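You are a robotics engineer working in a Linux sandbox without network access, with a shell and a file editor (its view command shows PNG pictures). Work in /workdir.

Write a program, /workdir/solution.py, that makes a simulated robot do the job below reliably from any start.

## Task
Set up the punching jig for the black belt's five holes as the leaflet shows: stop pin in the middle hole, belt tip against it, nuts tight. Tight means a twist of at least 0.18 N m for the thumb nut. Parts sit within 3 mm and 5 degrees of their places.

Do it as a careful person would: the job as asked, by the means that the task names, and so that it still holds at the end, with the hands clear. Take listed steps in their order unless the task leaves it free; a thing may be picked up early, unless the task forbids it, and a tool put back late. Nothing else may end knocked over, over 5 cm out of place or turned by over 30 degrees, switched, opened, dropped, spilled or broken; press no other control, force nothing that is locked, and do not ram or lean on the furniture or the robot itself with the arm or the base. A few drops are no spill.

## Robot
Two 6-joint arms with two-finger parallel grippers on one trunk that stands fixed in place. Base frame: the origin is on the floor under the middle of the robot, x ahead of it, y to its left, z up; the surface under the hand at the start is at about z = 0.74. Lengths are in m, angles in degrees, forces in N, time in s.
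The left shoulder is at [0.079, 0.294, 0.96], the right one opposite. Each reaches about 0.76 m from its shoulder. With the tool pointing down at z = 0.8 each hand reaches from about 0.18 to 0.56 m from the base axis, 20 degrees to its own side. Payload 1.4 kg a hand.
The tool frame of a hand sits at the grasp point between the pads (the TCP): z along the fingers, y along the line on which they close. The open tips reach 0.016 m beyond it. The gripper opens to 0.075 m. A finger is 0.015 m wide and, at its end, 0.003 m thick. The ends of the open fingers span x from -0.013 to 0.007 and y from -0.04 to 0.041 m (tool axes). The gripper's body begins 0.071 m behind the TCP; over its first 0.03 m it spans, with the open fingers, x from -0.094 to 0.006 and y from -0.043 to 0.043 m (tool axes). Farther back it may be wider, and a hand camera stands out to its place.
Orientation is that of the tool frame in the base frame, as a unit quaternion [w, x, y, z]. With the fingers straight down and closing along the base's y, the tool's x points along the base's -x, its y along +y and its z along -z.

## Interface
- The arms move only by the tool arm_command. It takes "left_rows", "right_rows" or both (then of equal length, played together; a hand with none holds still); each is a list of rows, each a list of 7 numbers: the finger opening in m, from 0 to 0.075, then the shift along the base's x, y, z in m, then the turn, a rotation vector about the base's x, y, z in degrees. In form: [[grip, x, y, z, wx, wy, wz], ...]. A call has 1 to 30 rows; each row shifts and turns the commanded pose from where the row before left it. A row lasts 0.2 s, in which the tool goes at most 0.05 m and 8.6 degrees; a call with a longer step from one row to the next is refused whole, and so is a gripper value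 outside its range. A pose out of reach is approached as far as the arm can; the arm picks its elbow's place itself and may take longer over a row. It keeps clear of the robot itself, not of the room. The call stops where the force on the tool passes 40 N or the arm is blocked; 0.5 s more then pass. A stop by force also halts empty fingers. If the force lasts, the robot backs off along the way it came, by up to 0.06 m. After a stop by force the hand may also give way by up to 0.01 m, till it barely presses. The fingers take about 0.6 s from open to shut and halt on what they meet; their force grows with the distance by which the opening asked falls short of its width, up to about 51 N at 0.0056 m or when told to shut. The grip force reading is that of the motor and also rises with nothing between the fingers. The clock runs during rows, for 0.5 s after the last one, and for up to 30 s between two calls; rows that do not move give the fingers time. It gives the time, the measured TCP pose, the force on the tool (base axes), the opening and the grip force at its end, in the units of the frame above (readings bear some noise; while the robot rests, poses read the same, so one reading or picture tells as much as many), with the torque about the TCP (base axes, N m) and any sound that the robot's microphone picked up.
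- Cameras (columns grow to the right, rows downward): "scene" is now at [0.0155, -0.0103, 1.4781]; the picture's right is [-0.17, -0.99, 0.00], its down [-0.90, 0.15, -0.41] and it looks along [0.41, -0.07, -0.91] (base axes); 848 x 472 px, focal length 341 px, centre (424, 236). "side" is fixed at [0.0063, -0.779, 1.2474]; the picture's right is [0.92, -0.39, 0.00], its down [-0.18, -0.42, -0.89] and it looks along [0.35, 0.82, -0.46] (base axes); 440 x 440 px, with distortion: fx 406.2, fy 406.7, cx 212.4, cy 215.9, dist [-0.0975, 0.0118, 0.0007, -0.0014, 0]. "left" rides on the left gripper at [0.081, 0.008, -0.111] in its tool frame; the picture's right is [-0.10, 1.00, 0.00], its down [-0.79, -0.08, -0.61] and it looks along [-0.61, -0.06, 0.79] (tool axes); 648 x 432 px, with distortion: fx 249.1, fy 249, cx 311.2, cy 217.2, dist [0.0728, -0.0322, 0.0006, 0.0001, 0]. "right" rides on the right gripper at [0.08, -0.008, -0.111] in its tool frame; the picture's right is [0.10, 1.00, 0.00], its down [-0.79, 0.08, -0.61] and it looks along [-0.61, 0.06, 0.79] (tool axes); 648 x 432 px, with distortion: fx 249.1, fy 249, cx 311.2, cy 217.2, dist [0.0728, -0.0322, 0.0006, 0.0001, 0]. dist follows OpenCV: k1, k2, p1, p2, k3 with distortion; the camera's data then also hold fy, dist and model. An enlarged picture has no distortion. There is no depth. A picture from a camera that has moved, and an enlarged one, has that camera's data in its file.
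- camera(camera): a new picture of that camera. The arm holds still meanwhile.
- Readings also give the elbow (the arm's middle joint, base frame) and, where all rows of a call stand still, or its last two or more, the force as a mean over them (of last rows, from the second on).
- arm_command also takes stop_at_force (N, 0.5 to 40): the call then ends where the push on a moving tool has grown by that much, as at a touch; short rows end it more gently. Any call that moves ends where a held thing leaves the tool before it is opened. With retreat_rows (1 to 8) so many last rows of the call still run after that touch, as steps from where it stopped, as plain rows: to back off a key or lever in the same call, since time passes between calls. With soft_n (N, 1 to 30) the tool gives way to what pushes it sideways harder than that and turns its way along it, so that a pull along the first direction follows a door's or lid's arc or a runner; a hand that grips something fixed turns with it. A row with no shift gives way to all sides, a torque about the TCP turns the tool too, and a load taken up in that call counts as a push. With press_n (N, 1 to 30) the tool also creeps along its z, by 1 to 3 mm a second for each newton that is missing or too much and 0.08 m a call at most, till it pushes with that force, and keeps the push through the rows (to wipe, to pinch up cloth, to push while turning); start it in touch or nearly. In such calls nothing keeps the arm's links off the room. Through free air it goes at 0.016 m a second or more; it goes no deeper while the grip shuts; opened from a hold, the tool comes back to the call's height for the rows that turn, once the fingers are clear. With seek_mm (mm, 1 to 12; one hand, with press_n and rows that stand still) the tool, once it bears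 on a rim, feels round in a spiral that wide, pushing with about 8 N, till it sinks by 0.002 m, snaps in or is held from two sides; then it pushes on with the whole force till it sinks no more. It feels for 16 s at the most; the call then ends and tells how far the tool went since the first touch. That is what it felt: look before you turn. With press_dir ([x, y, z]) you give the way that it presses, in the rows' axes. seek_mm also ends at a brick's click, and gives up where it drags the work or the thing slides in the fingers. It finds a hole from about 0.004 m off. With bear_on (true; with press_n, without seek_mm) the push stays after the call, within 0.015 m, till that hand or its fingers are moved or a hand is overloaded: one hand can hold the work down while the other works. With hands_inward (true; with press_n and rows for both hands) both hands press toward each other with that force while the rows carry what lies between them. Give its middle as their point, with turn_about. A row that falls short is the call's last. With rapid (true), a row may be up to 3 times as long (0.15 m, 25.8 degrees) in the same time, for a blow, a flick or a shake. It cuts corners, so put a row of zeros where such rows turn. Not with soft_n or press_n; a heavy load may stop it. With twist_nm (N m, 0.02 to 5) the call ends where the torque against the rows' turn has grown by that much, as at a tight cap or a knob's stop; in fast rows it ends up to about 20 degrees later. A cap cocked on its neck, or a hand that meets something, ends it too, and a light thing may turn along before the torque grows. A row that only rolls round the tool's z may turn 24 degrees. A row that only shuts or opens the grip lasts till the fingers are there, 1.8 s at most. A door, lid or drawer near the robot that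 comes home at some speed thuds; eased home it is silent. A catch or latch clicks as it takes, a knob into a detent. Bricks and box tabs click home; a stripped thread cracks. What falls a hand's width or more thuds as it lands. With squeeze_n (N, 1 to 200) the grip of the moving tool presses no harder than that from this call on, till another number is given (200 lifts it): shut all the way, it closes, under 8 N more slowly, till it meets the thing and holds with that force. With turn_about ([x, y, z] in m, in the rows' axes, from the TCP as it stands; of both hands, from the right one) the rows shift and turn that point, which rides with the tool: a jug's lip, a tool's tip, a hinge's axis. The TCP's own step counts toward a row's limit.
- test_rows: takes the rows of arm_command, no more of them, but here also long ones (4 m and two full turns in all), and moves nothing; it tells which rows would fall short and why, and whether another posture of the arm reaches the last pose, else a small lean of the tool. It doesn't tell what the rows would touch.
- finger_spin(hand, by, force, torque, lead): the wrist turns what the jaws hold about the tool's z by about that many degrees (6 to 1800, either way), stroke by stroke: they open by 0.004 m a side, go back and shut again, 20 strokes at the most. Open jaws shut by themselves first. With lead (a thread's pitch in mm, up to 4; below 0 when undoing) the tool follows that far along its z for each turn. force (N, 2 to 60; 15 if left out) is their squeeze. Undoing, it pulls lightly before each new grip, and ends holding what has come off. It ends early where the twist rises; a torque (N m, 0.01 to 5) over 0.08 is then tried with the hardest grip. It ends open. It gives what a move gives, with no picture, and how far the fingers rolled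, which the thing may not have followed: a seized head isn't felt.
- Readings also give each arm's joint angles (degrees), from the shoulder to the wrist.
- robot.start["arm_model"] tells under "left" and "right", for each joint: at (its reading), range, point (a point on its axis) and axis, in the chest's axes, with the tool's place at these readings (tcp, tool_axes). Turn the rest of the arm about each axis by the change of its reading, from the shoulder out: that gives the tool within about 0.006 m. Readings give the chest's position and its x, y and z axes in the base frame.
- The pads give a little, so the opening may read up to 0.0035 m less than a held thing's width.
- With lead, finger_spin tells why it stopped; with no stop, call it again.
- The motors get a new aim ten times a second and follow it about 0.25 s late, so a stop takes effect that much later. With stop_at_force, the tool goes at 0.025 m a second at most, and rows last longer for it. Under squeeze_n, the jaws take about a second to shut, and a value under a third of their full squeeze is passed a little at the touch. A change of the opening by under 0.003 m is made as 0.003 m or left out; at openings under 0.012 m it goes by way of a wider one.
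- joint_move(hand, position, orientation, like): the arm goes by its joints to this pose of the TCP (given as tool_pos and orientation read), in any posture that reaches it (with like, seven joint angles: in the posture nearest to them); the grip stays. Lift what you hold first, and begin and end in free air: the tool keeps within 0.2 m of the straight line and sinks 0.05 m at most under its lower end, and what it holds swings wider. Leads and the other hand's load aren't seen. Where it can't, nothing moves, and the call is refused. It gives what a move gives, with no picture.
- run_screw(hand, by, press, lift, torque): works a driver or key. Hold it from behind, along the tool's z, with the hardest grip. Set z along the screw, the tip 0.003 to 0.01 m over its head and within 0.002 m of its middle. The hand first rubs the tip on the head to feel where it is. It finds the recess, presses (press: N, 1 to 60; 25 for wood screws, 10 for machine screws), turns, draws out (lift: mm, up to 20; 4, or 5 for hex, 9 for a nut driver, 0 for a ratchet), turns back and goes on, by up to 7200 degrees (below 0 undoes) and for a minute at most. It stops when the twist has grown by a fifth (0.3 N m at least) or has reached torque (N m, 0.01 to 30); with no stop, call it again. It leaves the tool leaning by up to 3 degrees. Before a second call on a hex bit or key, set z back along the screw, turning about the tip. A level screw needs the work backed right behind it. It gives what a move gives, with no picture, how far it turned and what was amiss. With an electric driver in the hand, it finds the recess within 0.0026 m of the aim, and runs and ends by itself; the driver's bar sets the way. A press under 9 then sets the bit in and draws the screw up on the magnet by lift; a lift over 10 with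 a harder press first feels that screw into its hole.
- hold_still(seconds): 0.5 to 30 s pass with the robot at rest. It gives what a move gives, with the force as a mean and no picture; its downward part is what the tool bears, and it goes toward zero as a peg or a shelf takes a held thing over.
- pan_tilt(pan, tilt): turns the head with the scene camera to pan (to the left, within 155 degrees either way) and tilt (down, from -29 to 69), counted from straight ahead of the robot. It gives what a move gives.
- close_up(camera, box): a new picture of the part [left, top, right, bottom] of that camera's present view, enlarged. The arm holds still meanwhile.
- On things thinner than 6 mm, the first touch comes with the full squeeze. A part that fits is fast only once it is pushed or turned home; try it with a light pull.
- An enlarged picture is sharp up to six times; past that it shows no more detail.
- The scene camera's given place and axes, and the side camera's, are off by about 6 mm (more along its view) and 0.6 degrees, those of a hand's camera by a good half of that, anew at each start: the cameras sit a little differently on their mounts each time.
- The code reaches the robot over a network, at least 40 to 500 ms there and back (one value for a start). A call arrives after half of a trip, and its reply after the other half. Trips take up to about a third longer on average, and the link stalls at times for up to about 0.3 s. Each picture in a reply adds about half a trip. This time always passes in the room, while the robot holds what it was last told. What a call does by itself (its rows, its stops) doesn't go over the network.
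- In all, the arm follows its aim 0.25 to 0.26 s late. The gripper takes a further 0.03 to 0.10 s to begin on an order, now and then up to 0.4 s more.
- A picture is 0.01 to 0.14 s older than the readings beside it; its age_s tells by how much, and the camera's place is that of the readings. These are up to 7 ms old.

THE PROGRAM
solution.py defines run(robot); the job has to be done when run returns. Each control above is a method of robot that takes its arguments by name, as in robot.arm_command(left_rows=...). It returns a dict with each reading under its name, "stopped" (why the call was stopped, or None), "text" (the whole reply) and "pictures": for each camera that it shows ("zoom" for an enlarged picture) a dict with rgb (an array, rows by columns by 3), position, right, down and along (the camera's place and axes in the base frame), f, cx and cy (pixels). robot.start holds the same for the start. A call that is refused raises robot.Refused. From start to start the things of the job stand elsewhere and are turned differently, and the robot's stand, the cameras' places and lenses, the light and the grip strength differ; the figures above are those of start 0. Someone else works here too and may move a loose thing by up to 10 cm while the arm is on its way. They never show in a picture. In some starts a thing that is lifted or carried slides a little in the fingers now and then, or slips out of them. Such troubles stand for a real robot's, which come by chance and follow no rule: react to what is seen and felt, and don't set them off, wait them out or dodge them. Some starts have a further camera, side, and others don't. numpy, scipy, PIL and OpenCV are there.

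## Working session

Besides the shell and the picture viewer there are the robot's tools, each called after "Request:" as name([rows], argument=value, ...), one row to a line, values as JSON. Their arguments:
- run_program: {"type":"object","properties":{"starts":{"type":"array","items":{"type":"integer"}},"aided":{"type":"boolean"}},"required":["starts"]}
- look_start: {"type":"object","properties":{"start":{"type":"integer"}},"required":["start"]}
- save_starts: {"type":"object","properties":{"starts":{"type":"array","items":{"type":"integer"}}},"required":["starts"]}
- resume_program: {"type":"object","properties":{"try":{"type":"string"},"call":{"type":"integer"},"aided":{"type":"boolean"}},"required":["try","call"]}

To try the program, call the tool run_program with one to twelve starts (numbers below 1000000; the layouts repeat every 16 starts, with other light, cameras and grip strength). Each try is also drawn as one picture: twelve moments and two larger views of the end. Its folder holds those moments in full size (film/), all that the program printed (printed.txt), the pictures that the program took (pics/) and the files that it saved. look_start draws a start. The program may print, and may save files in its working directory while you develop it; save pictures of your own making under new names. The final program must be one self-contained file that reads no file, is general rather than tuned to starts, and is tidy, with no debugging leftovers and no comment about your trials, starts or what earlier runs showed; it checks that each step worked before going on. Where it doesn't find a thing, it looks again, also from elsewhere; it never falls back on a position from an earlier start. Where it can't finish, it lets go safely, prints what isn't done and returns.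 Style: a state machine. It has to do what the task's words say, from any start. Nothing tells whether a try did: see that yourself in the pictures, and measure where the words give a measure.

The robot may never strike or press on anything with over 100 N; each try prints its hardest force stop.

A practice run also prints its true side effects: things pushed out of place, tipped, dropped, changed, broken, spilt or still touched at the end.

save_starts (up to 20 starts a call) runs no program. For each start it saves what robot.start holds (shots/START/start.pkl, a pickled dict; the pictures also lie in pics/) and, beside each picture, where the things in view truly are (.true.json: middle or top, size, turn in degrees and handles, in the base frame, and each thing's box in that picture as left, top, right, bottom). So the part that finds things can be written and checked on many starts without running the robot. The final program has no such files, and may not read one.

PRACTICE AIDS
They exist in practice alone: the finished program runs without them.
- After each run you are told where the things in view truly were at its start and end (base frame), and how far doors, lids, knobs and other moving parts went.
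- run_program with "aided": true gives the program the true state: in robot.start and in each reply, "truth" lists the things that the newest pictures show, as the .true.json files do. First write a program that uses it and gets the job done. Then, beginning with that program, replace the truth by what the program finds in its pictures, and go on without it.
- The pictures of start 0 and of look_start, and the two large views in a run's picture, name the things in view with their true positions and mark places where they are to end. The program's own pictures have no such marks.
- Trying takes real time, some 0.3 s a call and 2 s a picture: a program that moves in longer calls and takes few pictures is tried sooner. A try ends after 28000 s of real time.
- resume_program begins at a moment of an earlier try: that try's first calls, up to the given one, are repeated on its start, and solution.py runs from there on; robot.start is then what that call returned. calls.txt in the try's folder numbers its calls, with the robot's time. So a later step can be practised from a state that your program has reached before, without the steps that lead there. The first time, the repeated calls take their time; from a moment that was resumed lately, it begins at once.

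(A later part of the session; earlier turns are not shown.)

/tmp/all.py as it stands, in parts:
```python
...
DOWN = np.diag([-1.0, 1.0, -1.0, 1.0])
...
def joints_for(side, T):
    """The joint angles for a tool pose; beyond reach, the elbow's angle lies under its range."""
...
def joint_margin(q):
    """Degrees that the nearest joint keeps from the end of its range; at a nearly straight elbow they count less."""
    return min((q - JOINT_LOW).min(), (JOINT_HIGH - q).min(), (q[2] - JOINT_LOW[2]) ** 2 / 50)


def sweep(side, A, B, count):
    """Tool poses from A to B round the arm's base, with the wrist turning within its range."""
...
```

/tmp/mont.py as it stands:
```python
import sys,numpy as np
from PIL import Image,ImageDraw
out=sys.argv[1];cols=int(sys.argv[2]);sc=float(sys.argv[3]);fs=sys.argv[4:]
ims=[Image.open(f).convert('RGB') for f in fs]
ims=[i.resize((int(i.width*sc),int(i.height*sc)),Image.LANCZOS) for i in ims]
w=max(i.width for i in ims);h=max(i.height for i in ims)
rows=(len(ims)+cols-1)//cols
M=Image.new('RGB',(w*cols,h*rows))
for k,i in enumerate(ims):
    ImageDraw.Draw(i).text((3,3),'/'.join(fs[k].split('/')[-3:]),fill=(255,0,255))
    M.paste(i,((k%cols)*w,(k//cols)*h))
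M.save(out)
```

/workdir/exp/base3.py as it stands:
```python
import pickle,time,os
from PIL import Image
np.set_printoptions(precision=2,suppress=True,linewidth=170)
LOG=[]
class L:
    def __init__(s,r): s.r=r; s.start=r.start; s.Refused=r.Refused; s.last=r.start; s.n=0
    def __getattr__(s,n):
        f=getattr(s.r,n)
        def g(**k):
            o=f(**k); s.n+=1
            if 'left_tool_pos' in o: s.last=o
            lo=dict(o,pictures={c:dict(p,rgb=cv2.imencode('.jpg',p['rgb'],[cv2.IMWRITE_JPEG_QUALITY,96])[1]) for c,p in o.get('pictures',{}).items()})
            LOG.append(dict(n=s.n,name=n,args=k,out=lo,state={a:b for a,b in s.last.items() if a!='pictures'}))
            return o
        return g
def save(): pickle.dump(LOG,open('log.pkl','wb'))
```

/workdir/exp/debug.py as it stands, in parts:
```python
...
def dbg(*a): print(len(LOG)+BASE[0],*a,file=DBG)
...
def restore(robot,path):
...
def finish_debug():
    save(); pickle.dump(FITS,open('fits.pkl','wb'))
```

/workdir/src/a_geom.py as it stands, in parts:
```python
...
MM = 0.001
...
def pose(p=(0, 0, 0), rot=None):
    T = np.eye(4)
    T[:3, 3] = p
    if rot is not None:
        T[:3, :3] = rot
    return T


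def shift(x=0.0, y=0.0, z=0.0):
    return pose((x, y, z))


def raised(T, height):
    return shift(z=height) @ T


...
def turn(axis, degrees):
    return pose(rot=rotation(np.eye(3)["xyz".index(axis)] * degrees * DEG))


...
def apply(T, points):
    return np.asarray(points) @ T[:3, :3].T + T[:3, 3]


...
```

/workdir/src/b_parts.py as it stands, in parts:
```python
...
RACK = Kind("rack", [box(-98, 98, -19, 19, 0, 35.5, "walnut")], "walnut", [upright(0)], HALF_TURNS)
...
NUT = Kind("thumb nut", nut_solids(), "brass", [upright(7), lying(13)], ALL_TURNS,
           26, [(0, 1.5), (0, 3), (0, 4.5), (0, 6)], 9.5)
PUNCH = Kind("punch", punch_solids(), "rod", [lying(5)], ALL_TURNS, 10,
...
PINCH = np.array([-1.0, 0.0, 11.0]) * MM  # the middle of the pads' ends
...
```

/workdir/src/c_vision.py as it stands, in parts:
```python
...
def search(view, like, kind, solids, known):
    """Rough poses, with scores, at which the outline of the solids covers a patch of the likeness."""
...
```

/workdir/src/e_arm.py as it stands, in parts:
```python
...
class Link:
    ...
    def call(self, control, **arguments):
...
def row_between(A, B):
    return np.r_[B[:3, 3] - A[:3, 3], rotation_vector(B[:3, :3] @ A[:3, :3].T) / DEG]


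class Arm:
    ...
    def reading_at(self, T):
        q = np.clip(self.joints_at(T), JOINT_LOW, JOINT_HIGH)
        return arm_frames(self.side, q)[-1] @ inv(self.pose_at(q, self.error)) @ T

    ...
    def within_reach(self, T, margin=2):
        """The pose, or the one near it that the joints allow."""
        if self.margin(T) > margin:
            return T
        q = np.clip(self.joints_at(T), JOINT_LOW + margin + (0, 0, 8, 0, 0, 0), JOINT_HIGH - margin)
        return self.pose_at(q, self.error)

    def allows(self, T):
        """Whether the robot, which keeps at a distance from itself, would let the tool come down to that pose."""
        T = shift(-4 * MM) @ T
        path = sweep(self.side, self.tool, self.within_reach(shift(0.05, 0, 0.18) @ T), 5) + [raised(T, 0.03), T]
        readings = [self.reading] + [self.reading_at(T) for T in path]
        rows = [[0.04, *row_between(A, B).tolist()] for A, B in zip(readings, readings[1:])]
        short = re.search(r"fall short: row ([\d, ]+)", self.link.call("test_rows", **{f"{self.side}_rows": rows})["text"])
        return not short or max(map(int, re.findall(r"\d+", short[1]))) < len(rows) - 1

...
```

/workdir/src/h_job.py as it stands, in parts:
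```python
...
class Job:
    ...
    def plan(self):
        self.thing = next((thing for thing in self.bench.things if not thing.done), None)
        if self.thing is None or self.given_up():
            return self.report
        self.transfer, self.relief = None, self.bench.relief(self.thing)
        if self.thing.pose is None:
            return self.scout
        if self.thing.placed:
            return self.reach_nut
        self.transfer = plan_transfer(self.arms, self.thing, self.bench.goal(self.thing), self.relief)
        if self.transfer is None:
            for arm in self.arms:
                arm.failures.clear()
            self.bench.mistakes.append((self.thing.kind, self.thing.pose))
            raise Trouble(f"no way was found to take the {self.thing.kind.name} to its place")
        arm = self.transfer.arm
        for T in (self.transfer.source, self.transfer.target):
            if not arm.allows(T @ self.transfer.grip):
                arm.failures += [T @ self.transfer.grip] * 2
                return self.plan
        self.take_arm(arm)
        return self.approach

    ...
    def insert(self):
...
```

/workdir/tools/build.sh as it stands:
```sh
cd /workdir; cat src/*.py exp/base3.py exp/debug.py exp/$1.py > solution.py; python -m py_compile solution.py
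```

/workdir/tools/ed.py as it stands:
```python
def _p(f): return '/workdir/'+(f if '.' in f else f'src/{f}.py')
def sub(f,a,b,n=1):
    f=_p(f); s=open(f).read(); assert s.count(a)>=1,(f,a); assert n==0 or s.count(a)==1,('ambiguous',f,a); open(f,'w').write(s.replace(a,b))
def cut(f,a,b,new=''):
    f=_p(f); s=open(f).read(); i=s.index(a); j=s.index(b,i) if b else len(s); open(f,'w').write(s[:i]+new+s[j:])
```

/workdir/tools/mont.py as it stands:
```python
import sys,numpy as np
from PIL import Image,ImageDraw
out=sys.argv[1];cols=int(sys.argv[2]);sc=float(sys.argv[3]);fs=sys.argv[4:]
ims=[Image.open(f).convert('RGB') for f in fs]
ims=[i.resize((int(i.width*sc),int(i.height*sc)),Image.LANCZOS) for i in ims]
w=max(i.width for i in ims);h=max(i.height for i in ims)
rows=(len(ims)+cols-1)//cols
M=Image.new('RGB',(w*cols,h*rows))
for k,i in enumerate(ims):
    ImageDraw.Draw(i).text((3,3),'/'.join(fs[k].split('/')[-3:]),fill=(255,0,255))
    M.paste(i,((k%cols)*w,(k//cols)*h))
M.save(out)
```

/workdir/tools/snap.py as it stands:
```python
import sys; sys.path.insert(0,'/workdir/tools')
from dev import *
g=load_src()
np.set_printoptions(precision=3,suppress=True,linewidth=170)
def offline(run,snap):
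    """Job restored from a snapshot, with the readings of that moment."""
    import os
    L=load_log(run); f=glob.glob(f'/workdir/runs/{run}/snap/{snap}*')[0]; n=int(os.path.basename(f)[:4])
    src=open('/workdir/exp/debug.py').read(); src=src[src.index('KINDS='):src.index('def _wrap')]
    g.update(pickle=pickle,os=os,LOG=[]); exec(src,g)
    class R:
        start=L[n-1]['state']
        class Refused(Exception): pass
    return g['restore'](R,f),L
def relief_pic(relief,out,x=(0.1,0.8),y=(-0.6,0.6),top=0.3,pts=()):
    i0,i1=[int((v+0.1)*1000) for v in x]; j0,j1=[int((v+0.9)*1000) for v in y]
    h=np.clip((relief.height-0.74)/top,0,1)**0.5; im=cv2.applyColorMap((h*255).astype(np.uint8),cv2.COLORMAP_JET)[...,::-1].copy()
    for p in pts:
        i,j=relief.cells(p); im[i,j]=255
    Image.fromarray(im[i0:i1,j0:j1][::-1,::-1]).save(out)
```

```bash
cd /workdir && grep -B22 -A12 "does not sit right" runs/028_start128/debug.txt | cut -c1-200 | head -90
```

```text
83   fit 38 H jig q0.74 482 [0.77 0.65 0.89 0.32 0.13 0.03]
83   fit 39 H pad q0.96 155 [-0.    0.12  0.36 -0.01  0.    0.03]
84   settle 1 calls, left [-0.6  -0.23 -0.21 -0.3  -0.34 -0.13]
86   fit 40 H jig q0.80 452 [-0.26  0.55  0.09  0.24 -0.03 -0.07]
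86   fit 41 H pad q0.78 156 [ 0.    0.01  0.03  0.03  0.   -0.  ]
86 == insert pad t=156
87     step [-0.34  0.04 -3.14] short [0.64 0.4  0.73] F [ 1.5 -2.4 -1.6] T [0.04 0.02 0.  ]
88     step [ 0.05  0.19 -1.5 ] short [-0.24 -0.24 -0.61] F [ 0.9 -0.6 -0.2] T [0.02 0.01 0.02]
89     step [ 0.   0.  -1.5] short [-0.11 -0.01 -0.82] F [ 0.3 -0.4  1.6] T [0.12 0.03 0.  ]
90     step [ 0.   0.  -1.5] short [0.09 0.78 0.18] F [-1.3  1.3  1.3] T [ 0.    0.06 -0.04]
91     step [ 0.   0.  -1.5] short [-0.7  -0.12  0.58] F [ 0.1 -2.3 -2.6] T [ 0.05 -0.04  0.03]
92     step [ 0.    0.   -2.07] short [ 0.68  0.29 -0.49] F [ 0.4 -0.3  0.3] T [ 0.02  0.03 -0.01]
93     step [ 0.   0.  -1.5] short [-0.51 -0.11  0.18] F [-1.   2.   1.6] T [-0.07  0.   -0.03]
94     step [ 0.   0.  -1.5] short [ 0.29  0.19 -1.21] F [ 2.  -2.3  3.4] T [-0.2   0.07 -0.04]
95     step [ 0.   0.  -1.5] short [ 0.09 -0.01 -0.61] F [-2.3  3.   4.1] T [-0.23  0.04 -0.03]
96     step [ 0.   0.  -1.5] short [ 0.3   0.17 -1.01] F [ 2.1 -2.   5.9] T [-0.18  0.08 -0.04]
97     step [0.   0.   2.08] short [-0.11 -0.31  1.67] F [-1.8  1.6  1.5] T [-0.02  0.01 -0.02]
97   lower -> 0.0 off [ 0.15 -0.91  0.42]
97 == release pad t=170
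100 == check pad t=174
101   fit 42 H jig q0.79 390 [ 0.21 -0.29  0.65 -0.03 -0.02 -0.01]
102   fit 43 H pad q0.33 118 [ 0.09 -0.04 -2.39 -0.31 -0.2   0.14]
102    TROUBLE the pad does not sit right
102 == recover pad t=174
105 == survey pad t=180
108   settle 0 calls, left [ 0.71 -0.1  -0.38 -0.41  0.05  0.05]
111   fit 46 S guide q0.00 0 [0. 0. 0. 0. 0. 0.]
112   fit 50 S pad q0.85 85 [ 0.39  1.5  -0.06 -0.    0.14  0.18]
112   guesses pad ['0.70@0.393,-0.029', '0.70@0.393,-0.028'] -> [ 0.39 -0.03  0.76]
112 == plan pad t=191
114    plan left tilt -0 pinch [-8.   0.   2.5] open 0.039 final True [-47.  62.  60.  59.  -0. -43.] [-48.  62.  60.  58.  -0. -43.]
114 == approach pad t=191
117   settle 1 calls, left [-0.22 -0.09  0.48 -0.11  0.29  0.01]
118   fit 51 H pad q0.73 93 [ 0.4  -2.38 -1.27 -0.19 -0.04  0.02]
121   settle 2 calls, left [-0.28 -0.17 -0.8  -0.12 -0.02  0.12]
--
138   fit 56 H jig q0.79 448 [-1.22 -0.88 -0.25  0.17 -0.07 -0.16]
138   fit 57 H pad q0.99 153 [-0.01 -0.02 -0.02 -0.04  0.01  0.  ]
140   settle 2 calls, left [-0.33 -0.43  0.58 -0.12 -0.03  0.11]
142   fit 58 H jig q0.80 470 [-0.4  -0.2   0.11  0.06  0.02 -0.06]
142   fit 59 H pad q0.99 153 [ 0.    0.    0.    0.   -0.    0.01]
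142 == insert pad t=229
143     step [-0.26 -0.25 -2.33] short [-0.12  0.49 -0.25] F [-0.8  3.1  0.5] T [0.02 0.02 0.01]
144     step [-0.2   0.05 -1.5 ] short [-0.08  0.07 -0.21] F [ 0.3 -0.1 -0.2] T [-0.01  0.03 -0.03]
145     step [ 0.   0.  -1.5] short [ 0.22  0.12 -0.81] F [0.2 0.4 0.5] T [0.02 0.03 0.01]
146     step [ 0.   0.  -1.5] short [-0.47  0.03 -0.31] F [ 1.2 -0.2  1.1] T [0.07 0.02 0.01]
147     step [ 0.   0.  -1.5] short [0.13 0.13 0.29] F [0.6 0.1 0. ] T [ 0.02 -0.01  0.01]
148     step [ 0.   0.  -1.5] short [0.55 0.21 0.9 ] F [-0.3 -0.3  0. ] T [ 0.04 -0.02  0.01]
149     step [ 0.   0.  -1.9] short [ 0.21  0.04 -0.23] F [0.2 0.1 0.4] T [-0.01 -0.02  0.  ]
150     step [ 0.   0.  -1.5] short [ 0.12  0.02 -0.41] F [-1.6  2.6  3. ] T [-0.2   0.04  0.  ]
151     step [ 0.   0.  -1.5] short [ 0.02  0.01 -1.5 ] F [-1.2  1.1  3.8] T [-0.24 -0.02  0.02]
152     step [ 0.   0.  -1.5] short [ 0.02  0.02 -1.11] F [-0.9  0.7  5.9] T [-0.31  0.03 -0.02]
153     step [0.   0.   2.25] short [0.03 0.21 1.86] F [-2.   2.   3.3] T [-0.14  0.01  0.  ]
153   lower -> 0.8 off [-0.43 -0.93  1.15]
153 == release pad t=243
156 == check pad t=248
157   fit 60 H jig q0.80 378 [-0.25 -0.43  0.54 -0.07 -0.   -0.08]
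158   fit 61 H pad q0.33 116 [-0.19  0.   -1.81 -0.43 -0.14 -0.04]
158    TROUBLE the pad does not sit right
158 == recover pad t=248
161 == survey pad t=254
164   settle 0 calls, left [-0.31 -1.    0.67  0.07 -0.1   0.23]
167   fit 64 S guide q0.00 0 [0. 0. 0. 0. 0. 0.]
168   fit 68 S pad q0.86 77 [-0.06  1.05  0.37 -0.05  0.04  0.14]
168   guesses pad ['0.70@0.392,-0.029', '0.70@0.393,-0.028'] -> [ 0.39 -0.03  0.76]
168 == plan pad t=264
170    plan right tilt -0 pinch [-8.   0.   2.5] open 0.039 final True [43. 52. 79. 50. -0. 47.] [43. 52. 79. 49. -0. 47.]
170 == approach pad t=264
173   settle 1 calls, left [-0.7  -0.95 -1.55 -0.1   0.4   0.3 ]
174   fit 69 H pad q0.92 87 [ 0.95 -1.19 -1.85 -0.   -0.02 -0.13]
176   settle 1 calls, left [-0.07 -0.03  0.58 -0.07 -0.17  0.01]
```

```bash
cd /workdir && cat > exp/res.py <<'E'
def run(robot):
    try:
        j=restore(L(robot),'/workdir/runs/028_start132/snap/0555_plan.pkl')
        for arm in j.arms[::-1]:
          for tilt in (-20,-30,-35,-43):
            out=[]
            for yaw in (-30,-15,0,15,30):
                def ok(x):
                    T=shift(x,-0.148,0.75)@turn('z',yaw)@DOWN@turn('y',-tilt)@pose(-PINCH)
                    if joint_margin(joints_for(arm.side,T))<0: return None
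                    path=sweep(arm.side,arm.reading,arm.within_reach(shift(0.05,0,0.18)@T),5)+[raised(T,0.03),T]
                    readings=[arm.reading]+path
                    rows = [[0.04, *row_between(A, B).tolist()] for A, B in zip(readings, readings[1:])]
                    short = re.search(r"fall short: row ([\d, ]+)", j.link.call("test_rows", **{f"{arm.side}_rows": rows})["text"])
                    return not short or max(map(int, re.findall(r"\d+", short[1]))) < len(rows) - 1
                lo,hi=0.14,0.22
                if ok(0.18) is None: out.append(None); continue
                for _ in range(6):
                    m=(lo+hi)/2
                    if ok(m): hi=m
                    else: lo=m
                out.append(round(hi*1e3))
            dbg(arm.side,tilt,out)
    finally: finish_debug()
E
sh tools/build.sh res; cat > /tmp/q5.py <<'E'
import sys,re,time,json; sys.path.insert(0,'/workdir/tools')
from snap import *
globals().update(g)
import os
for d in sorted(glob.glob('/workdir/runs/02[78]_*')):
    run=os.path.basename(d); n=int(run.split('start')[1])
    tr=[x for f in glob.glob(f'/workdir/shots/{n%16}/**/*scene*.true.json',recursive=True) for x in (lambda t:t if isinstance(t,list) else t.get('things',t))(json.load(open(f)))]
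    snaps=sorted(s for s in os.listdir(d+'/snap') if 'plan' in s); s=snaps[min(5,len(snaps)-1)]
    j,L=offline(run,s[:9])
    P=[t for t in tr if 'drive punch' in str(t.get('name',''))]
    off=np.mean([p['middle'][0] for p in P])-j.bench.furniture[RACK][0,3] if len(P)==5 else np.nan
    T=shift(0.179-off,-0.148,0.75)@DOWN@turn('y',30)@pose(-PINCH)
    out=[]
    for a in j.arms:
        r=a.reading_at(T); out+=[apply(r,PINCH)[0]*1e3,np.degrees(np.arcsin(r[2,0]))]
    print(run,'world off %.1f'%(off*1e3),np.round(out,1))
E
python /tmp/q5.py
```

```text
Traceback (most recent call last):
  File "/tmp/q5.py", line 11, in <module>
    off=np.mean([p['middle'][0] for p in P])-j.bench.furniture[RACK][0,3] if len(P)==5 else np.nan
                 ~^^^^^^^^^^
KeyError: 'middle'
```

Request:
resume_program(try="028_start132", call=555)

```text
start 132: the program ran to its end; ended at 883 s after 205 calls; force stops 0; side effects: none; picture: runs/031_start132/film.png
truly, at the start (base frame, m): punching pad middle [0.453, 0.325, 0.745], turned -168.0 degrees; stop pin middle [0.323, -0.096, 0.754], turned -23.0 degrees; pointed belt blank middle [0.254, 0.01, 0.77], turned -96.0 degrees; punch guide middle [0.317, 0.251, 0.754], turned -83.0 degrees; drive punch middle [0.47, -0.233, 0.782], turned -90.0 degrees; drive punch middle [0.47, -0.269, 0.782], turned -90.0 degrees; drive punch middle [0.47, -0.305, 0.782], turned -90.0 degrees; drive punch middle [0.47, -0.341, 0.782], turned -90.0 degrees; drive punch middle [0.47, -0.377, 0.782], turned -90.0 degrees; striking bar middle [0.507, 0.087, 0.749], turned 71.0 degrees; thumb nut middle [0.179, -0.148, 0.747], turned 133.0 degrees; thumb nut middle [0.373, -0.341, 0.747], turned -81.0 degrees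; brass buckle prong middle [0.282, -0.554, 0.751], turned to -0.0 degrees (shut 0.0, open 75.0); brass buckle middle [0.287, -0.598, 0.744], turned -84.0 degrees; belt keeper middle [0.405, -0.57, 0.747], turned -75.0 degrees; leather washer middle [0.285, 0.433, 0.745], turned -90.0 degrees
truly, at the end (base frame, m): punching pad middle [0.395, -0.019, 0.755], turned 90.0 degrees; stop pin middle [0.395, 0.094, 0.765], turned 36.0 degrees; pointed belt blank middle [0.395, -0.04, 0.79], turned -90.0 degrees; punch guide middle [0.395, -0.02, 0.778], turned 90.0 degrees; drive punch middle [0.47, -0.233, 0.782], turned -90.0 degrees; drive punch middle [0.47, -0.269, 0.782], turned -90.0 degrees; drive punch middle [0.47, -0.305, 0.782], turned -90.0 degrees; striking bar middle [0.507, 0.087, 0.749], turned 71.0 degrees; thumb nut middle [0.179, -0.148, 0.747], turned 133.0 degrees; thumb nut middle [0.426, 0.04, 0.799], turned -49.0 degrees; leather washer middle [0.285, 0.561, 0.745], turned -90.0 degrees; leather washer middle [0.285, 0.497, 0.745], turned -90.0 degrees; leather washer middle [0.285, 0.625, 0.745], turned -90.0 degrees; leather washer middle [0.285, 0.433, 0.745], turned -90.0 degrees; leather washer middle [0.36, 0.561, 0.745], turned -90.0 degrees; leather washer middle [0.36, 0.497, 0.745], turned -90.0 degrees
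truly, parts that move: brass buckle prong turns from 0 (shut) to 75 (open) degrees: -0 at the start, -0 to -0 on the way, -0 at the end
```

```bash
cd /workdir && cat runs/031_start132/debug.txt; f=$(ls shots/4/pics/*scene*.true.json shots/4/*scene*.true.json 2>/dev/null| head -1); echo $f; head -c 900 $f
```

```text
590 right -20 [186, 179, 169, 179, 188]
625 right -30 [186, 179, 169, 178, 186]
660 right -35 [186, 179, 167, 175, 185]
695 right -43 [186, 178, 165, 174, 182]
716 left -20 [None, None, 220, 220, 220]
732 left -30 [None, None, 220, 220, 194]
746 left -35 [None, None, None, 213, 188]
760 left -43 [None, None, None, 194, 189]
shots/4/pics/000_scene.true.json
{"time_s": 0.0, "things": [{"name": "punching pad", "centre": [0.452, 0.325, 0.745], "size": [0.13, 0.025, 0.01], "yaw": -168.0, "tilt": 0, "foot_top_z": [0.74, 0.75], "box": [302, 178, 315, 221]}, {"name": "stop pin", "centre": [0.323, -0.096, 0.754], "size": [0.016, 0.016, 0.028], "yaw": -23.0, "tilt": 0, "foot_top_z": [0.74, 0.768], "box": [460, 236, 467, 244]}, {"name": "pointed belt blank", "centre": [0.254, 0.01, 0.77], "size": [0.252, 0.025, 0.06], "yaw": -96.0, "tilt": 0, "foot_top_z": [0.74, 0.8], "box": [373, 259, 474, 277]}, {"name": "punch guide", "centre": [0.317, 0.251, 0.754], "size": [0.15, 0.088, 0.028], "yaw": -83.0, "tilt": 0, "foot_top_z": [0.74, 0.768], "box": [296, 227, 359, 259]}, {"name": "drive punch", "centre": [0.47, -0.233, 0.782], "size": [0.01, 0.01, 0.072], "yaw": -90.0, "tilt": 0, "foot_top_z": [0.746, 0.818], "box": [510, 177, 519, 189]}, {"name": "drive 
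```

```bash
cd /workdir && sed -i "s/p\['middle'\]/p['centre']/" /tmp/q5.py && python /tmp/q5.py; python - <<'E'
import json,glob
for n in range(16):
    t=json.load(open(f'/workdir/shots/{n}/pics/000_scene.true.json'))['things']
    al={}
    for f in glob.glob(f'/workdir/shots/{n}/pics/000_*.true.json'):
        for x in json.load(open(f))['things']: al[(x['name'],tuple(x['centre']))]=x
    print(n,[(k[0][:9],k[1][:2]) for k in al if k[1][0]<0.24 and any(w in k[0] for w in ('thumb','stop pin','pad','bar','guide','belt blank'))])
E
```

```text
027_start113 world off -0.8 [180.7  31.4 179.2  31.7]
027_start116 world off 5.5 [179.7  30.3 175.6  31.7]
027_start118 world off 7.3 [176.3  30.5 178.7  31.1]
027_start119 world off -19.2 [178.5  31.5 178.8  27.7]
027_start120 world off 3.4 [184.8  31.2 176.7  30.2]
027_start122 world off -7.8 [178.   31.6 185.4  32.6]
027_start123 world off -4.7 [176.1  30.2 178.9  26.8]
027_start125 world off 3.4 [171.5  29.1 180.4  32.8]
027_start126 world off 11.9 [181.   31.  171.5  24.3]
027_start127 world off -0.3 [180.4  30.2 175.3  30.4]
028_start128 world off 3.9 [175.6  30.7 168.8  28.9]
028_start130 world off -0.7 [175.   28.7 183.7  33.9]
028_start131 world off -3.2 [176.6  29.3 178.2  31.1]
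028_start132 world off -2.1 [182.6  30.2 177.9  31.5]
028_start133 world off -1.3 [183.8  31.9 173.   29.7]
028_start137 world off 1.4 [170.   29.7 175.5  26.1]
028_start138 world off -1.3 [176.6  31.4 184.5  32.5]
028_start140 world off -4.6 [187.9  31.5 177.6  28.4]
028_start142 world off 0.8 [180.5  31.  170.6  24.4]
028_start148 world off -3.5 [183.2  30.4 179.   31.8]
0 []
1 []
2 []
3 []
4 [('thumb nut', (0.179, -0.148))]
5 []
6 []
7 []
8 []
9 []
10 [('thumb nut', (0.188, -0.232))]
11 []
12 []
13 []
14 [('pointed b', (0.221, 0.007)), ('thumb nut', (0.187, -0.26))]
15 []
```

```bash
cd /workdir && cat > /tmp/e2.py <<'E'
import sys; sys.path.insert(0,'/workdir/tools')
from ed import *
sub('b_parts','26, [(0, 1.5), (0, 3), (0, 4.5), (0, 6)], 9.5)','26, [(0, 1.5), (0, 3), (0, 4.5), (0, 6), (4.5, 4.5)], 9.5)')
sub('h_job','''                arm.failures += [T @ self.transfer.grip] * 2
''','''                arm.failures += [shift(-0.01) @ T @ self.transfer.grip] * 2  # a little further ahead may still do
''')
sub('e_arm','T = shift(-4 * MM) @ T\n','T = shift(-3 * MM) @ T\n')
E
python /tmp/e2.py; python tools/mont.py /tmp/m.png 2 1 runs/028_start128/fits/042_jig.jpg runs/028_start128/fits/043_pad.jpg runs/028_start128/fits/061_pad.jpg  $(grep -A3 "== check pad" runs/028_start128/debug.txt | grep "H pad" | tail -1 | awk '{printf "runs/028_start128/fits/%03d_pad.jpg",$3}'); grep -h -A3 "== check" runs/02[78]*/debug.txt | grep -E "H (pad|pin|belt|guide|nut|punch|bar)" | awk '{q=substr($6,2); a[$5]=a[$5]" "q} END{for(k in a) print k,a[k]}' | python -c "
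import sys
for l in sys.stdin:
    p=l.split(); v=sorted(map(float,p[1:])); print(p[0],len(v),v[:8],v[len(v)//2])"; cat src/c_vision.py
```

```text
guide 20 [0.75, 0.76, 0.8, 0.8, 0.8, 0.81, 0.82, 0.83] 0.85
nut 35 [0.61, 0.64, 0.66, 0.66, 0.67, 0.7, 0.7, 0.7] 0.74
pad 22 [0.33, 0.33, 0.59, 0.61, 0.76, 0.77, 0.78, 0.81] 0.89
punch 75 [0.81, 0.83, 0.84, 0.84, 0.84, 0.85, 0.85, 0.85] 0.91
pin 20 [0.71, 0.76, 0.76, 0.78, 0.78, 0.8, 0.8, 0.8] 0.82
belt 20 [0.7, 0.71, 0.76, 0.77, 0.79, 0.8, 0.8, 0.8] 0.83
bar 15 [0.83, 0.84, 0.84, 0.85, 0.85, 0.86, 0.87, 0.88] 0.88


# ---------------------------------------------------------------- seeing

# Colours are compared as logarithms (brightness, red-green, yellow-blue), so that the step across
# an edge doesn't depend on the exposure or the colour cast.
TO_TONE = np.array([[1 / 3, 1 / 3, 1 / 3], [1, -1, 0], [0.5, 0.5, -1]], np.float32)

# material: its tone against the table's, and how much its brightness varies with the light
TONES = {
    "wood": (0.0, 0.0, 0.0, 0.15),
    "green": (-0.65, -0.50, -0.50, 0.25),
    "steel": (0.1, -0.10, -0.30, 0.45),
    "bevel": (-0.5, -0.10, -0.30, 0.45),
    "finger": (-1.2, -0.10, -0.35, 0.4),
    "rod": (-0.4, -0.03, -0.18, 0.45),
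    "brass bore": (-1.0, 0.15, 0.5, 0.45),
    "hole": (-1.3, -0.15, -0.35, 0.5),
    "blue": (-0.15, -0.62, -0.88, 0.25),
    "red": (-0.7, 1.0, 0.38, 0.3),
    "red top": (-0.5, 0.7, 0.15, 0.4),
    "brass": (-0.2, 0.13, 0.66, 0.6),
    "black": (-0.9, -0.11, -0.34, 0.4),
    "walnut": (-0.7, 0.22, 0.17, 0.3),
    "hand": (-1.2, -0.10, -0.35, 0.4),
}
SHADE = 0.35
SEEN = 0.45  # the quality from which a fit is believed
CONFIRMED = 0.3  # the same where the thing has just been seen there
FOUND = 0.4  # the least quality, weighed by how well the outline matched, of a thing that was searched for

Fit = namedtuple("Fit", "pose cov quality count")
Edges = namedtuple("Edges", "view points directions step slack typed")


class View:
    """A picture and its camera, whose pose may be given in place of the one that came with it."""

    def __init__(self, picture, camera=None):
        self.rgb = np.asarray(picture["rgb"])
        self.size = np.array(self.rgb.shape[1::-1])
        self.f = np.array([picture["f"], picture.get("fy", picture["f"])], float)
        self.centre = np.array([picture["cx"], picture["cy"]], float) - 0.5
        self.dist = np.asarray(picture.get("dist", np.zeros(5)), float)
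        self.camera = camera_pose(picture) if camera is None else camera
        self.tone = np.log(self.rgb.astype(np.float32) + 10) @ TO_TONE.T

    @property
    def eye(self):
        return self.camera[:3, 3]

    def project(self, points):
        local = (np.asarray(points) - self.eye) @ self.camera[:3, :3]
        xy = np.clip(local[..., :2] / np.maximum(local[..., 2:], 1e-3), -1.6, 1.6)
        k1, k2, p1, p2, _ = self.dist
        x, y, r2 = xy[..., 0], xy[..., 1], np.minimum((xy ** 2).sum(-1), 2.6)
        gain = 1 + k1 * r2 + k2 * r2 ** 2
        bent = np.stack([x * gain + 2 * p1 * x * y + p2 * (r2 + 2 * x * x),
                         y * gain + 2 * p2 * x * y + p1 * (r2 + 2 * y * y)], -1)
        return bent * self.f + self.centre

    def rays(self, uv):
        """The directions of those pixels of an enlarged picture, which has no distortion."""
        return unit(np.insert((uv - self.centre) / self.f, 2, 1, axis=-1) @ self.camera[:3, :3].T)

    def inside(self, uv, margin=0):
        return np.all((uv >= margin) & (uv <= self.size - 1 - margin), axis=-1)

    def pixel(self, point):
        """The size in m of one pixel at that point."""
        return max((point - self.eye) @ self.camera[:3, 2], 0.03) / self.f[0]


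def camera_pose(picture):
    axes = np.column_stack([picture["right"], picture["down"], picture["along"]])
    return pose(picture["position"], Rotation.from_matrix(axes).as_matrix())


def lookup(image, uv):
    flat = uv.reshape(-1, uv.shape[-2], 2).astype(np.float32)
    return cv2.remap(image, flat, None, cv2.INTER_LINEAR, borderMode=cv2.BORDER_REPLICATE).reshape(*uv.shape[:-1], -1)


def visible_edges(view, solids, T, others, most=2400):
    """Edge points of a body that the view should show, each with the change of tone across it."""
    eye = apply(inv(T), view.eye)
    found = [np.zeros((0, 7))]
    for solid in solids:
        middle = apply(T, solid.middle)
        pixel = view.pixel(middle)
        if view.inside(view.project(middle), -1.5 * solid.radius / pixel):
            points, directions = solid.edges(eye, max(3 * pixel, min(8 * pixel, solid.radius / 8)))
            found.append(np.c_[points, directions, np.full(len(points), solid.sunk)])
    found = np.vstack(found)
    found = found[view.inside(view.project(apply(T, found[:, :3])), 6)]
    found = found[np.linspace(0, len(found) - 1, min(len(found), most)).astype(int)]
    points, directions = found[:, :3], found[:, 3:6]

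    rays = apply(T, points) - view.eye
    distance, rays = norm(rays, axis=1) - found[:, 6], unit(rays)
    across = np.cross(rays, directions @ T[:3, :3].T)
    side = unit(across) * 2.0 / view.f[0]
    bodies = [(solids, T)] + list(others)
    depth = cast(view.eye, rays, bodies)[0]
    keep = np.flatnonzero((depth > distance - 0.4 * MM) & (norm(across, axis=1) > 0.3))
    (d0, m0, n0), (d1, m1, n1) = (cast(view.eye, unit(rays[keep] + s * side[keep]), bodies) for s in (-1, 1))
    typed = m0 != m1
    real = (typed | ((n0 * n1).sum(1) < 0.8)) & (m0 != "hand") & (m1 != "hand")
    real &= np.minimum(d0, d1) > distance[keep] - (3 * MM + 8 * distance[keep] / view.f[0]) / norm(across[keep], axis=1)
    t0, t1 = (np.array([TONES[name] for name in m]).reshape(-1, 4) for m in (m0, m1))
    step = t1[:, :3] - t0[:, :3]
    step[:, 0] += SHADE * (n1[:, 2] - n0[:, 2])
    slack = np.hypot(t0[:, 3], t1[:, 3])
    return Edges(view, points[keep][real], directions[keep][real], step[real], slack[real], typed[real])


def edge_normals(edges, T):
    """Where the edge points fall in the picture, and the unit normals of the edges there."""
    world = apply(T, edges.points)
    uv = edges.view.project(world)
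    along = unit(edges.view.project(world + 0.1 * MM * edges.directions @ T[:3, :3].T) - uv)
    return uv, np.c_[-along[:, 1], along[:, 0]]


def edge_match(edges, step):
    """0 to 1: how well measured steps of tone (edge, trial, 3) agree with the expected ones."""
    expected = edges.step[:, None, :]
    colour = norm(edges.step[:, 1:], axis=1)[:, None]
    off = step - 0.8 * expected
    light = (off[..., 0] / (edges.slack[:, None] + 0.3 * np.abs(expected[..., 0]) + 0.5 * colour)) ** 2
    hue = (off[..., 1:] ** 2).sum(-1) / (0.12 + 0.35 * colour) ** 2
    strength = (step ** 2).sum(-1)
    return strength / (strength + 0.12 ** 2) * np.exp(-0.5 * hue) / (1 + light / 3) ** 2


def best_shift(edges, T, reach):
    """The shift in the picture, up to reach pixels, under which the edges match best, and that match."""
    pick = np.linspace(0, len(edges.points) - 1, min(len(edges.points), 250)).astype(int)
    edges = Edges(edges.view, *(a[pick] for a in edges[1:]))
    uv, normal = edge_normals(edges, T)
    stride = max(1.5, reach / 14)
    tone = cv2.GaussianBlur(edges.view.tone, (0, 0), 0.5 * stride)
    ticks = np.arange(-reach, reach + 1e-6, stride)
    shifts = np.array([s for s in itertools.product(ticks, ticks) if norm(s) <= reach])
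    at, half = uv[:, None] + shifts, max(2.0, 1.1 * stride) * normal[:, None]
    match = edge_match(edges, lookup(tone, at + half) - lookup(tone, at - half)) * edges.view.inside(at)
    score = np.average(match, axis=0, weights=0.3 + edges.typed) * (1 - 0.1 * (norm(shifts, axis=1) / reach) ** 2)
    return shifts[score.argmax()], score.max(), stride


def edge_offsets(edges, T, reach):
    """For each edge point: how far along its normal the matching edge lies, and how well it matches."""
    uv, normal = edge_normals(edges, T)
    ticks = np.arange(-int(reach) - 4, int(reach) + 5)
    line = uv[:, None] + ticks[:, None] * normal[:, None]
    along = np.c_[normal[:, 1], -normal[:, 0]][:, None]
    profile = sum(lookup(edges.view.tone, line + k * along) for k in (-1.5, 0, 1.5)) / 3
    slope = norm(profile[:, 4:-2] - profile[:, 2:-4], axis=-1)
    before, here, after = slope[:, :-2], slope[:, 1:-1], slope[:, 2:]
    match = edge_match(edges, (profile[:, 7:-1] + profile[:, 6:-2] - profile[:, 2:-6] - profile[:, 1:-7]) / 2)
    match = match * ((here >= before) & (here > after) & edges.view.inside(line[:, 4:-4], 2))
    ticks = ticks[4:-4]
    rank = match * np.sqrt(here / (here.max(1, keepdims=True) + 1e-6)) * np.exp(-0.5 * (ticks / (0.8 * reach)) ** 2)
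    row, best = np.arange(len(uv)), rank.argmax(1)
    a, b, c = before[row, best], here[row, best], after[row, best]
    fraction = np.clip(0.5 * (a - c) / np.minimum(a - 2 * b + c, -1e-6), -0.5, 0.5)
    return ticks[best] + fraction, match[row, best]


def edge_jacobian(edges, T):
    """Pixels that each edge point moves along its normal for a step of the body."""
    uv, normal = edge_normals(edges, T)
    moved = [edges.view.project(apply(T @ nudge(1e-5 * e), edges.points)) for e in np.eye(6)]
    return np.stack([((m - uv) * normal).sum(1) for m in moved], 1) / 1e-5


def agreement(normals, agrees, weights):
    """0 to 1: how well the edges agree, as a whole and in the direction in which they do so least."""
    shown, matched = (normals.T @ (normals * w[:, None]) + np.eye(3) for w in (weights, weights * agrees))
    return np.sqrt(np.average(agrees, weights=weights) * np.linalg.eigvals(inv(shown) @ matched).real.min())


def fit(views, solids, T0, cov, others=()):
    """Fit a body's edges to the views, from the pose T0 with that covariance (in the body's frame)."""
    def gather(T):
        found = (visible_edges(view, solids, T, others) for view in views)
        return [edges for edges in found if len(edges.points) > 8]

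    T, sets = T0, gather(T0)
    if not sets:
        return Fit(T0, cov, 0.0, 0)
    main = max(sets, key=lambda edges: len(edges.points))
    middle = main.points.mean(0)
    J = np.stack([main.view.project(apply(T0 @ nudge(1e-5 * e), middle)) - main.view.project(apply(T0, middle))
                  for e in np.eye(6)], 1) / 1e-5
    reach = 2.5 * np.sqrt(np.linalg.eigvalsh(J @ cov @ J.T).max())
    remaining = cov
    if reach > 6:
        offset, _, stride = best_shift(main, T0, min(reach, 120))
        gain = cov @ J.T @ inv(J @ cov @ J.T + np.eye(2) * stride ** 2 / 4)
        T, remaining = T0 @ nudge(gain @ offset), cov - gain @ J @ cov
        sets = gather(T)
    doubt = max([np.sqrt(np.einsum("ij,jk,ik->i", j, remaining, j)).mean()
                 for j in (edge_jacobian(edges, T) for edges in sets)], default=0)
    reaches = [r for r in (20, 14, 10, 7, 5) if r < 4 * doubt + 4] + [4, 3, 3]
    prior = inv(cov + 1e-12 * np.eye(6))
    information = prior
    for k, reach in enumerate(reaches):
        if k in (2, len(reaches) - 2):
            sets = gather(T)
        if not sets:
            return Fit(T0, cov, 0.0, 0)
        offset, match = np.hstack([edge_offsets(edges, T, reach) for edges in sets])
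        J = np.vstack([edge_jacobian(edges, T) for edges in sets])
        typed = np.hstack([edges.typed for edges in sets])
        strength = match * (0.4 + 0.6 * typed) * min(1, 12 / np.sqrt(len(J)))
        drift, step = step_of(inv(T0) @ T), np.zeros(6)
        for scale in (0.6 * reach, 0.4 * reach, 0.3 * reach, 0.25 * reach):
            weight = strength / (1 + ((offset - J @ step) / scale) ** 2) ** 2 / max(1, reach / 4) ** 2
            information = prior + J.T @ (J * weight[:, None])
            step = np.linalg.solve(information, J.T @ (weight * offset) - prior @ drift)
        T = T @ nudge(step)
    agrees = np.minimum(match / 0.35, 1) * np.exp(-0.5 * ((offset - J @ step) / 1.5) ** 2)
    return Fit(T, inv(information), agreement(unit(J[:, :3]), agrees, 0.2 + typed), len(J))


# ---------------------------------------------------------------- searching

def table_tone(view):
    spots = np.array([(x, y, TABLE) for x in np.arange(0.25, 0.66, 0.01) for y in np.arange(-0.6, 0.6, 0.01)])
    uv = view.project(spots)
    uv = uv[view.inside(uv)]
    tones = lookup(view.tone, uv[None])[0] if len(uv) > 30 else view.tone.reshape(-1, 3)
    return np.median(tones[tones[:, 2] >= np.percentile(tones[:, 2], 35)], axis=0)


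def likeness(view, material):
    """For each pixel, from 0 to 1: that it shows the material and not the table."""
    tone = cv2.GaussianBlur(view.tone, (0, 0), 0.8) - table_tone(view)

    def chance(name):
        *mean, slack = TONES[name]
        off = (tone - np.float32(mean)) / np.float32([slack + 0.1, *[0.08 + 0.2 * norm(mean[1:])] * 2])
        return np.exp(-0.5 * (off ** 2).sum(-1))

    own = chance(material)
    return own / (own + chance("wood") + 0.05)


def change(view, earlier):
    """For each pixel, from 0 to 1: that it shows something else than in the earlier view."""
    step = cv2.GaussianBlur(view.tone - earlier.tone, (0, 0), 0.8)
    step = ((step - np.median(step, axis=(0, 1))) ** 2 @ np.float32([1, 3, 3])) ** 2
    return step / (step + 0.25 ** 4)


def silhouette(view, solids, T, corner, size):
    """The mask of a body in the part of the picture that begins at the corner."""
    mask = np.zeros(size[::-1], np.uint8)
    for solid in solids:
        uv = (view.project(apply(T, solid.corners)) - corner) * 8
        cv2.fillConvexPoly(mask, cv2.convexHull(uv.astype(np.int32)), 1, shift=3)
    return mask


def on_table(view, uv, height):
    """The point of the table over which that pixel's ray passes at that height."""
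    ray = view.rays(uv)
    return view.eye + ray * (TABLE + height - view.eye[2]) / min(ray[2], -0.05) - UP * height


def match_outline(view, like, solids, T, patch):
    """Slide the body's outline over a patch of the likeness; the best score and the pose there."""
    uv = view.project(apply(T, np.vstack([solid.corners for solid in solids])))
    rim = max(2, int(4 * MM / view.pixel(T[:3, 3])))
    corner = np.floor(uv.min(0)).astype(int) - rim
    size = np.ceil(uv.max(0)).astype(int) + rim + 1 - corner
    inner = silhouette(view, solids, T, corner, size)
    ring = cv2.dilate(inner, np.ones((2 * rim + 1,) * 2, np.uint8)) - inner
    template = (inner / max(inner.sum(), 1) - ring / max(ring.sum(), 1)).astype(np.float32)
    (left, top), extent = patch[:2] - size // 2, patch[2:] + size
    area = cv2.warpAffine(like, np.float32([[1, 0, -left], [0, 1, -top]]), tuple(int(v) for v in extent))
    _, score, _, place = cv2.minMaxLoc(cv2.matchTemplate(area, template, cv2.TM_CCORR))
    middle = view.project(T[:3, 3]) + (left, top) + place - corner
    return score, pose(on_table(view, middle, T[2, 3] - TABLE) + UP * (T[2, 3] - TABLE), T[:3, :3])


def search(view, like, kind, solids, known):
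    """Rough poses, with scores, at which the outline of the solids covers a patch of the likeness."""
    blobs = cv2.morphologyEx((like > 0.5).astype(np.uint8), cv2.MORPH_CLOSE, np.ones((3, 3), np.uint8))
    _, _, patches, middles = cv2.connectedComponentsWithStats(blobs)
    found = []
    for patch, uv in zip(patches[1:], middles[1:]):
        if patch[4] < 20:
            continue
        ray = view.rays(uv)
        ground = max((view.eye + ray * cast(view.eye, ray[None], known)[0])[2] - TABLE, 0)
        for rest in (raised(rest, ground) for rest in kind.rests):
            spot = on_table(view, uv, rest[2, 3])
            if not (0.1 < spot[0] < 0.8 and abs(spot[1]) < 0.75 and ground < 0.07):
                continue
            if not 0.15 < patch[4] / max(silhouette(view, solids, pose(spot) @ rest, np.zeros(2), view.size).sum(), 1) < 6:
                continue
            yaws = (np.arange(0, 360, 15) if abs(rest[2, 2]) < 0.5 else [0]) if kind.round \
                else np.arange(0, 360 / len(kind.turns), 5)
            tried = [match_outline(view, like, solids, pose(spot) @ turn("z", yaw) @ rest, patch[:4]) for yaw in yaws]
            scores = np.array([score for score, _ in tried])
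            peaks = (scores >= np.roll(scores, 1)) & (scores >= np.roll(scores, -1)) & (scores > 0.8 * scores.max())
            found += [tried[k] for k in np.flatnonzero(peaks) if scores[k] > 0.2]
    return found


def search_colour(view, kind, known):
    """Where the view shows the kind's colour, outside the known bodies."""
    rays = view.rays(np.dstack(np.meshgrid(*(np.arange(1, size, 3) for size in view.size))))
    free = cast(view.eye, rays.reshape(-1, 3), known)[1].reshape(rays.shape[:2]) == "wood"
    like = likeness(view, kind.colour) * cv2.resize(np.float32(free), tuple(int(size) for size in view.size))
    return search(view, like, kind, [solid for solid in kind.solids if solid.material == kind.colour], [])


def world_spread(T, mm, degrees):
    """The covariance, in the body's frame, of doubts given along the base's axes."""
    A = carry_step(pose(rot=T[:3, :3].T))
    return A @ spread(np.asarray(mm), np.asarray(degrees)) @ A.T
```

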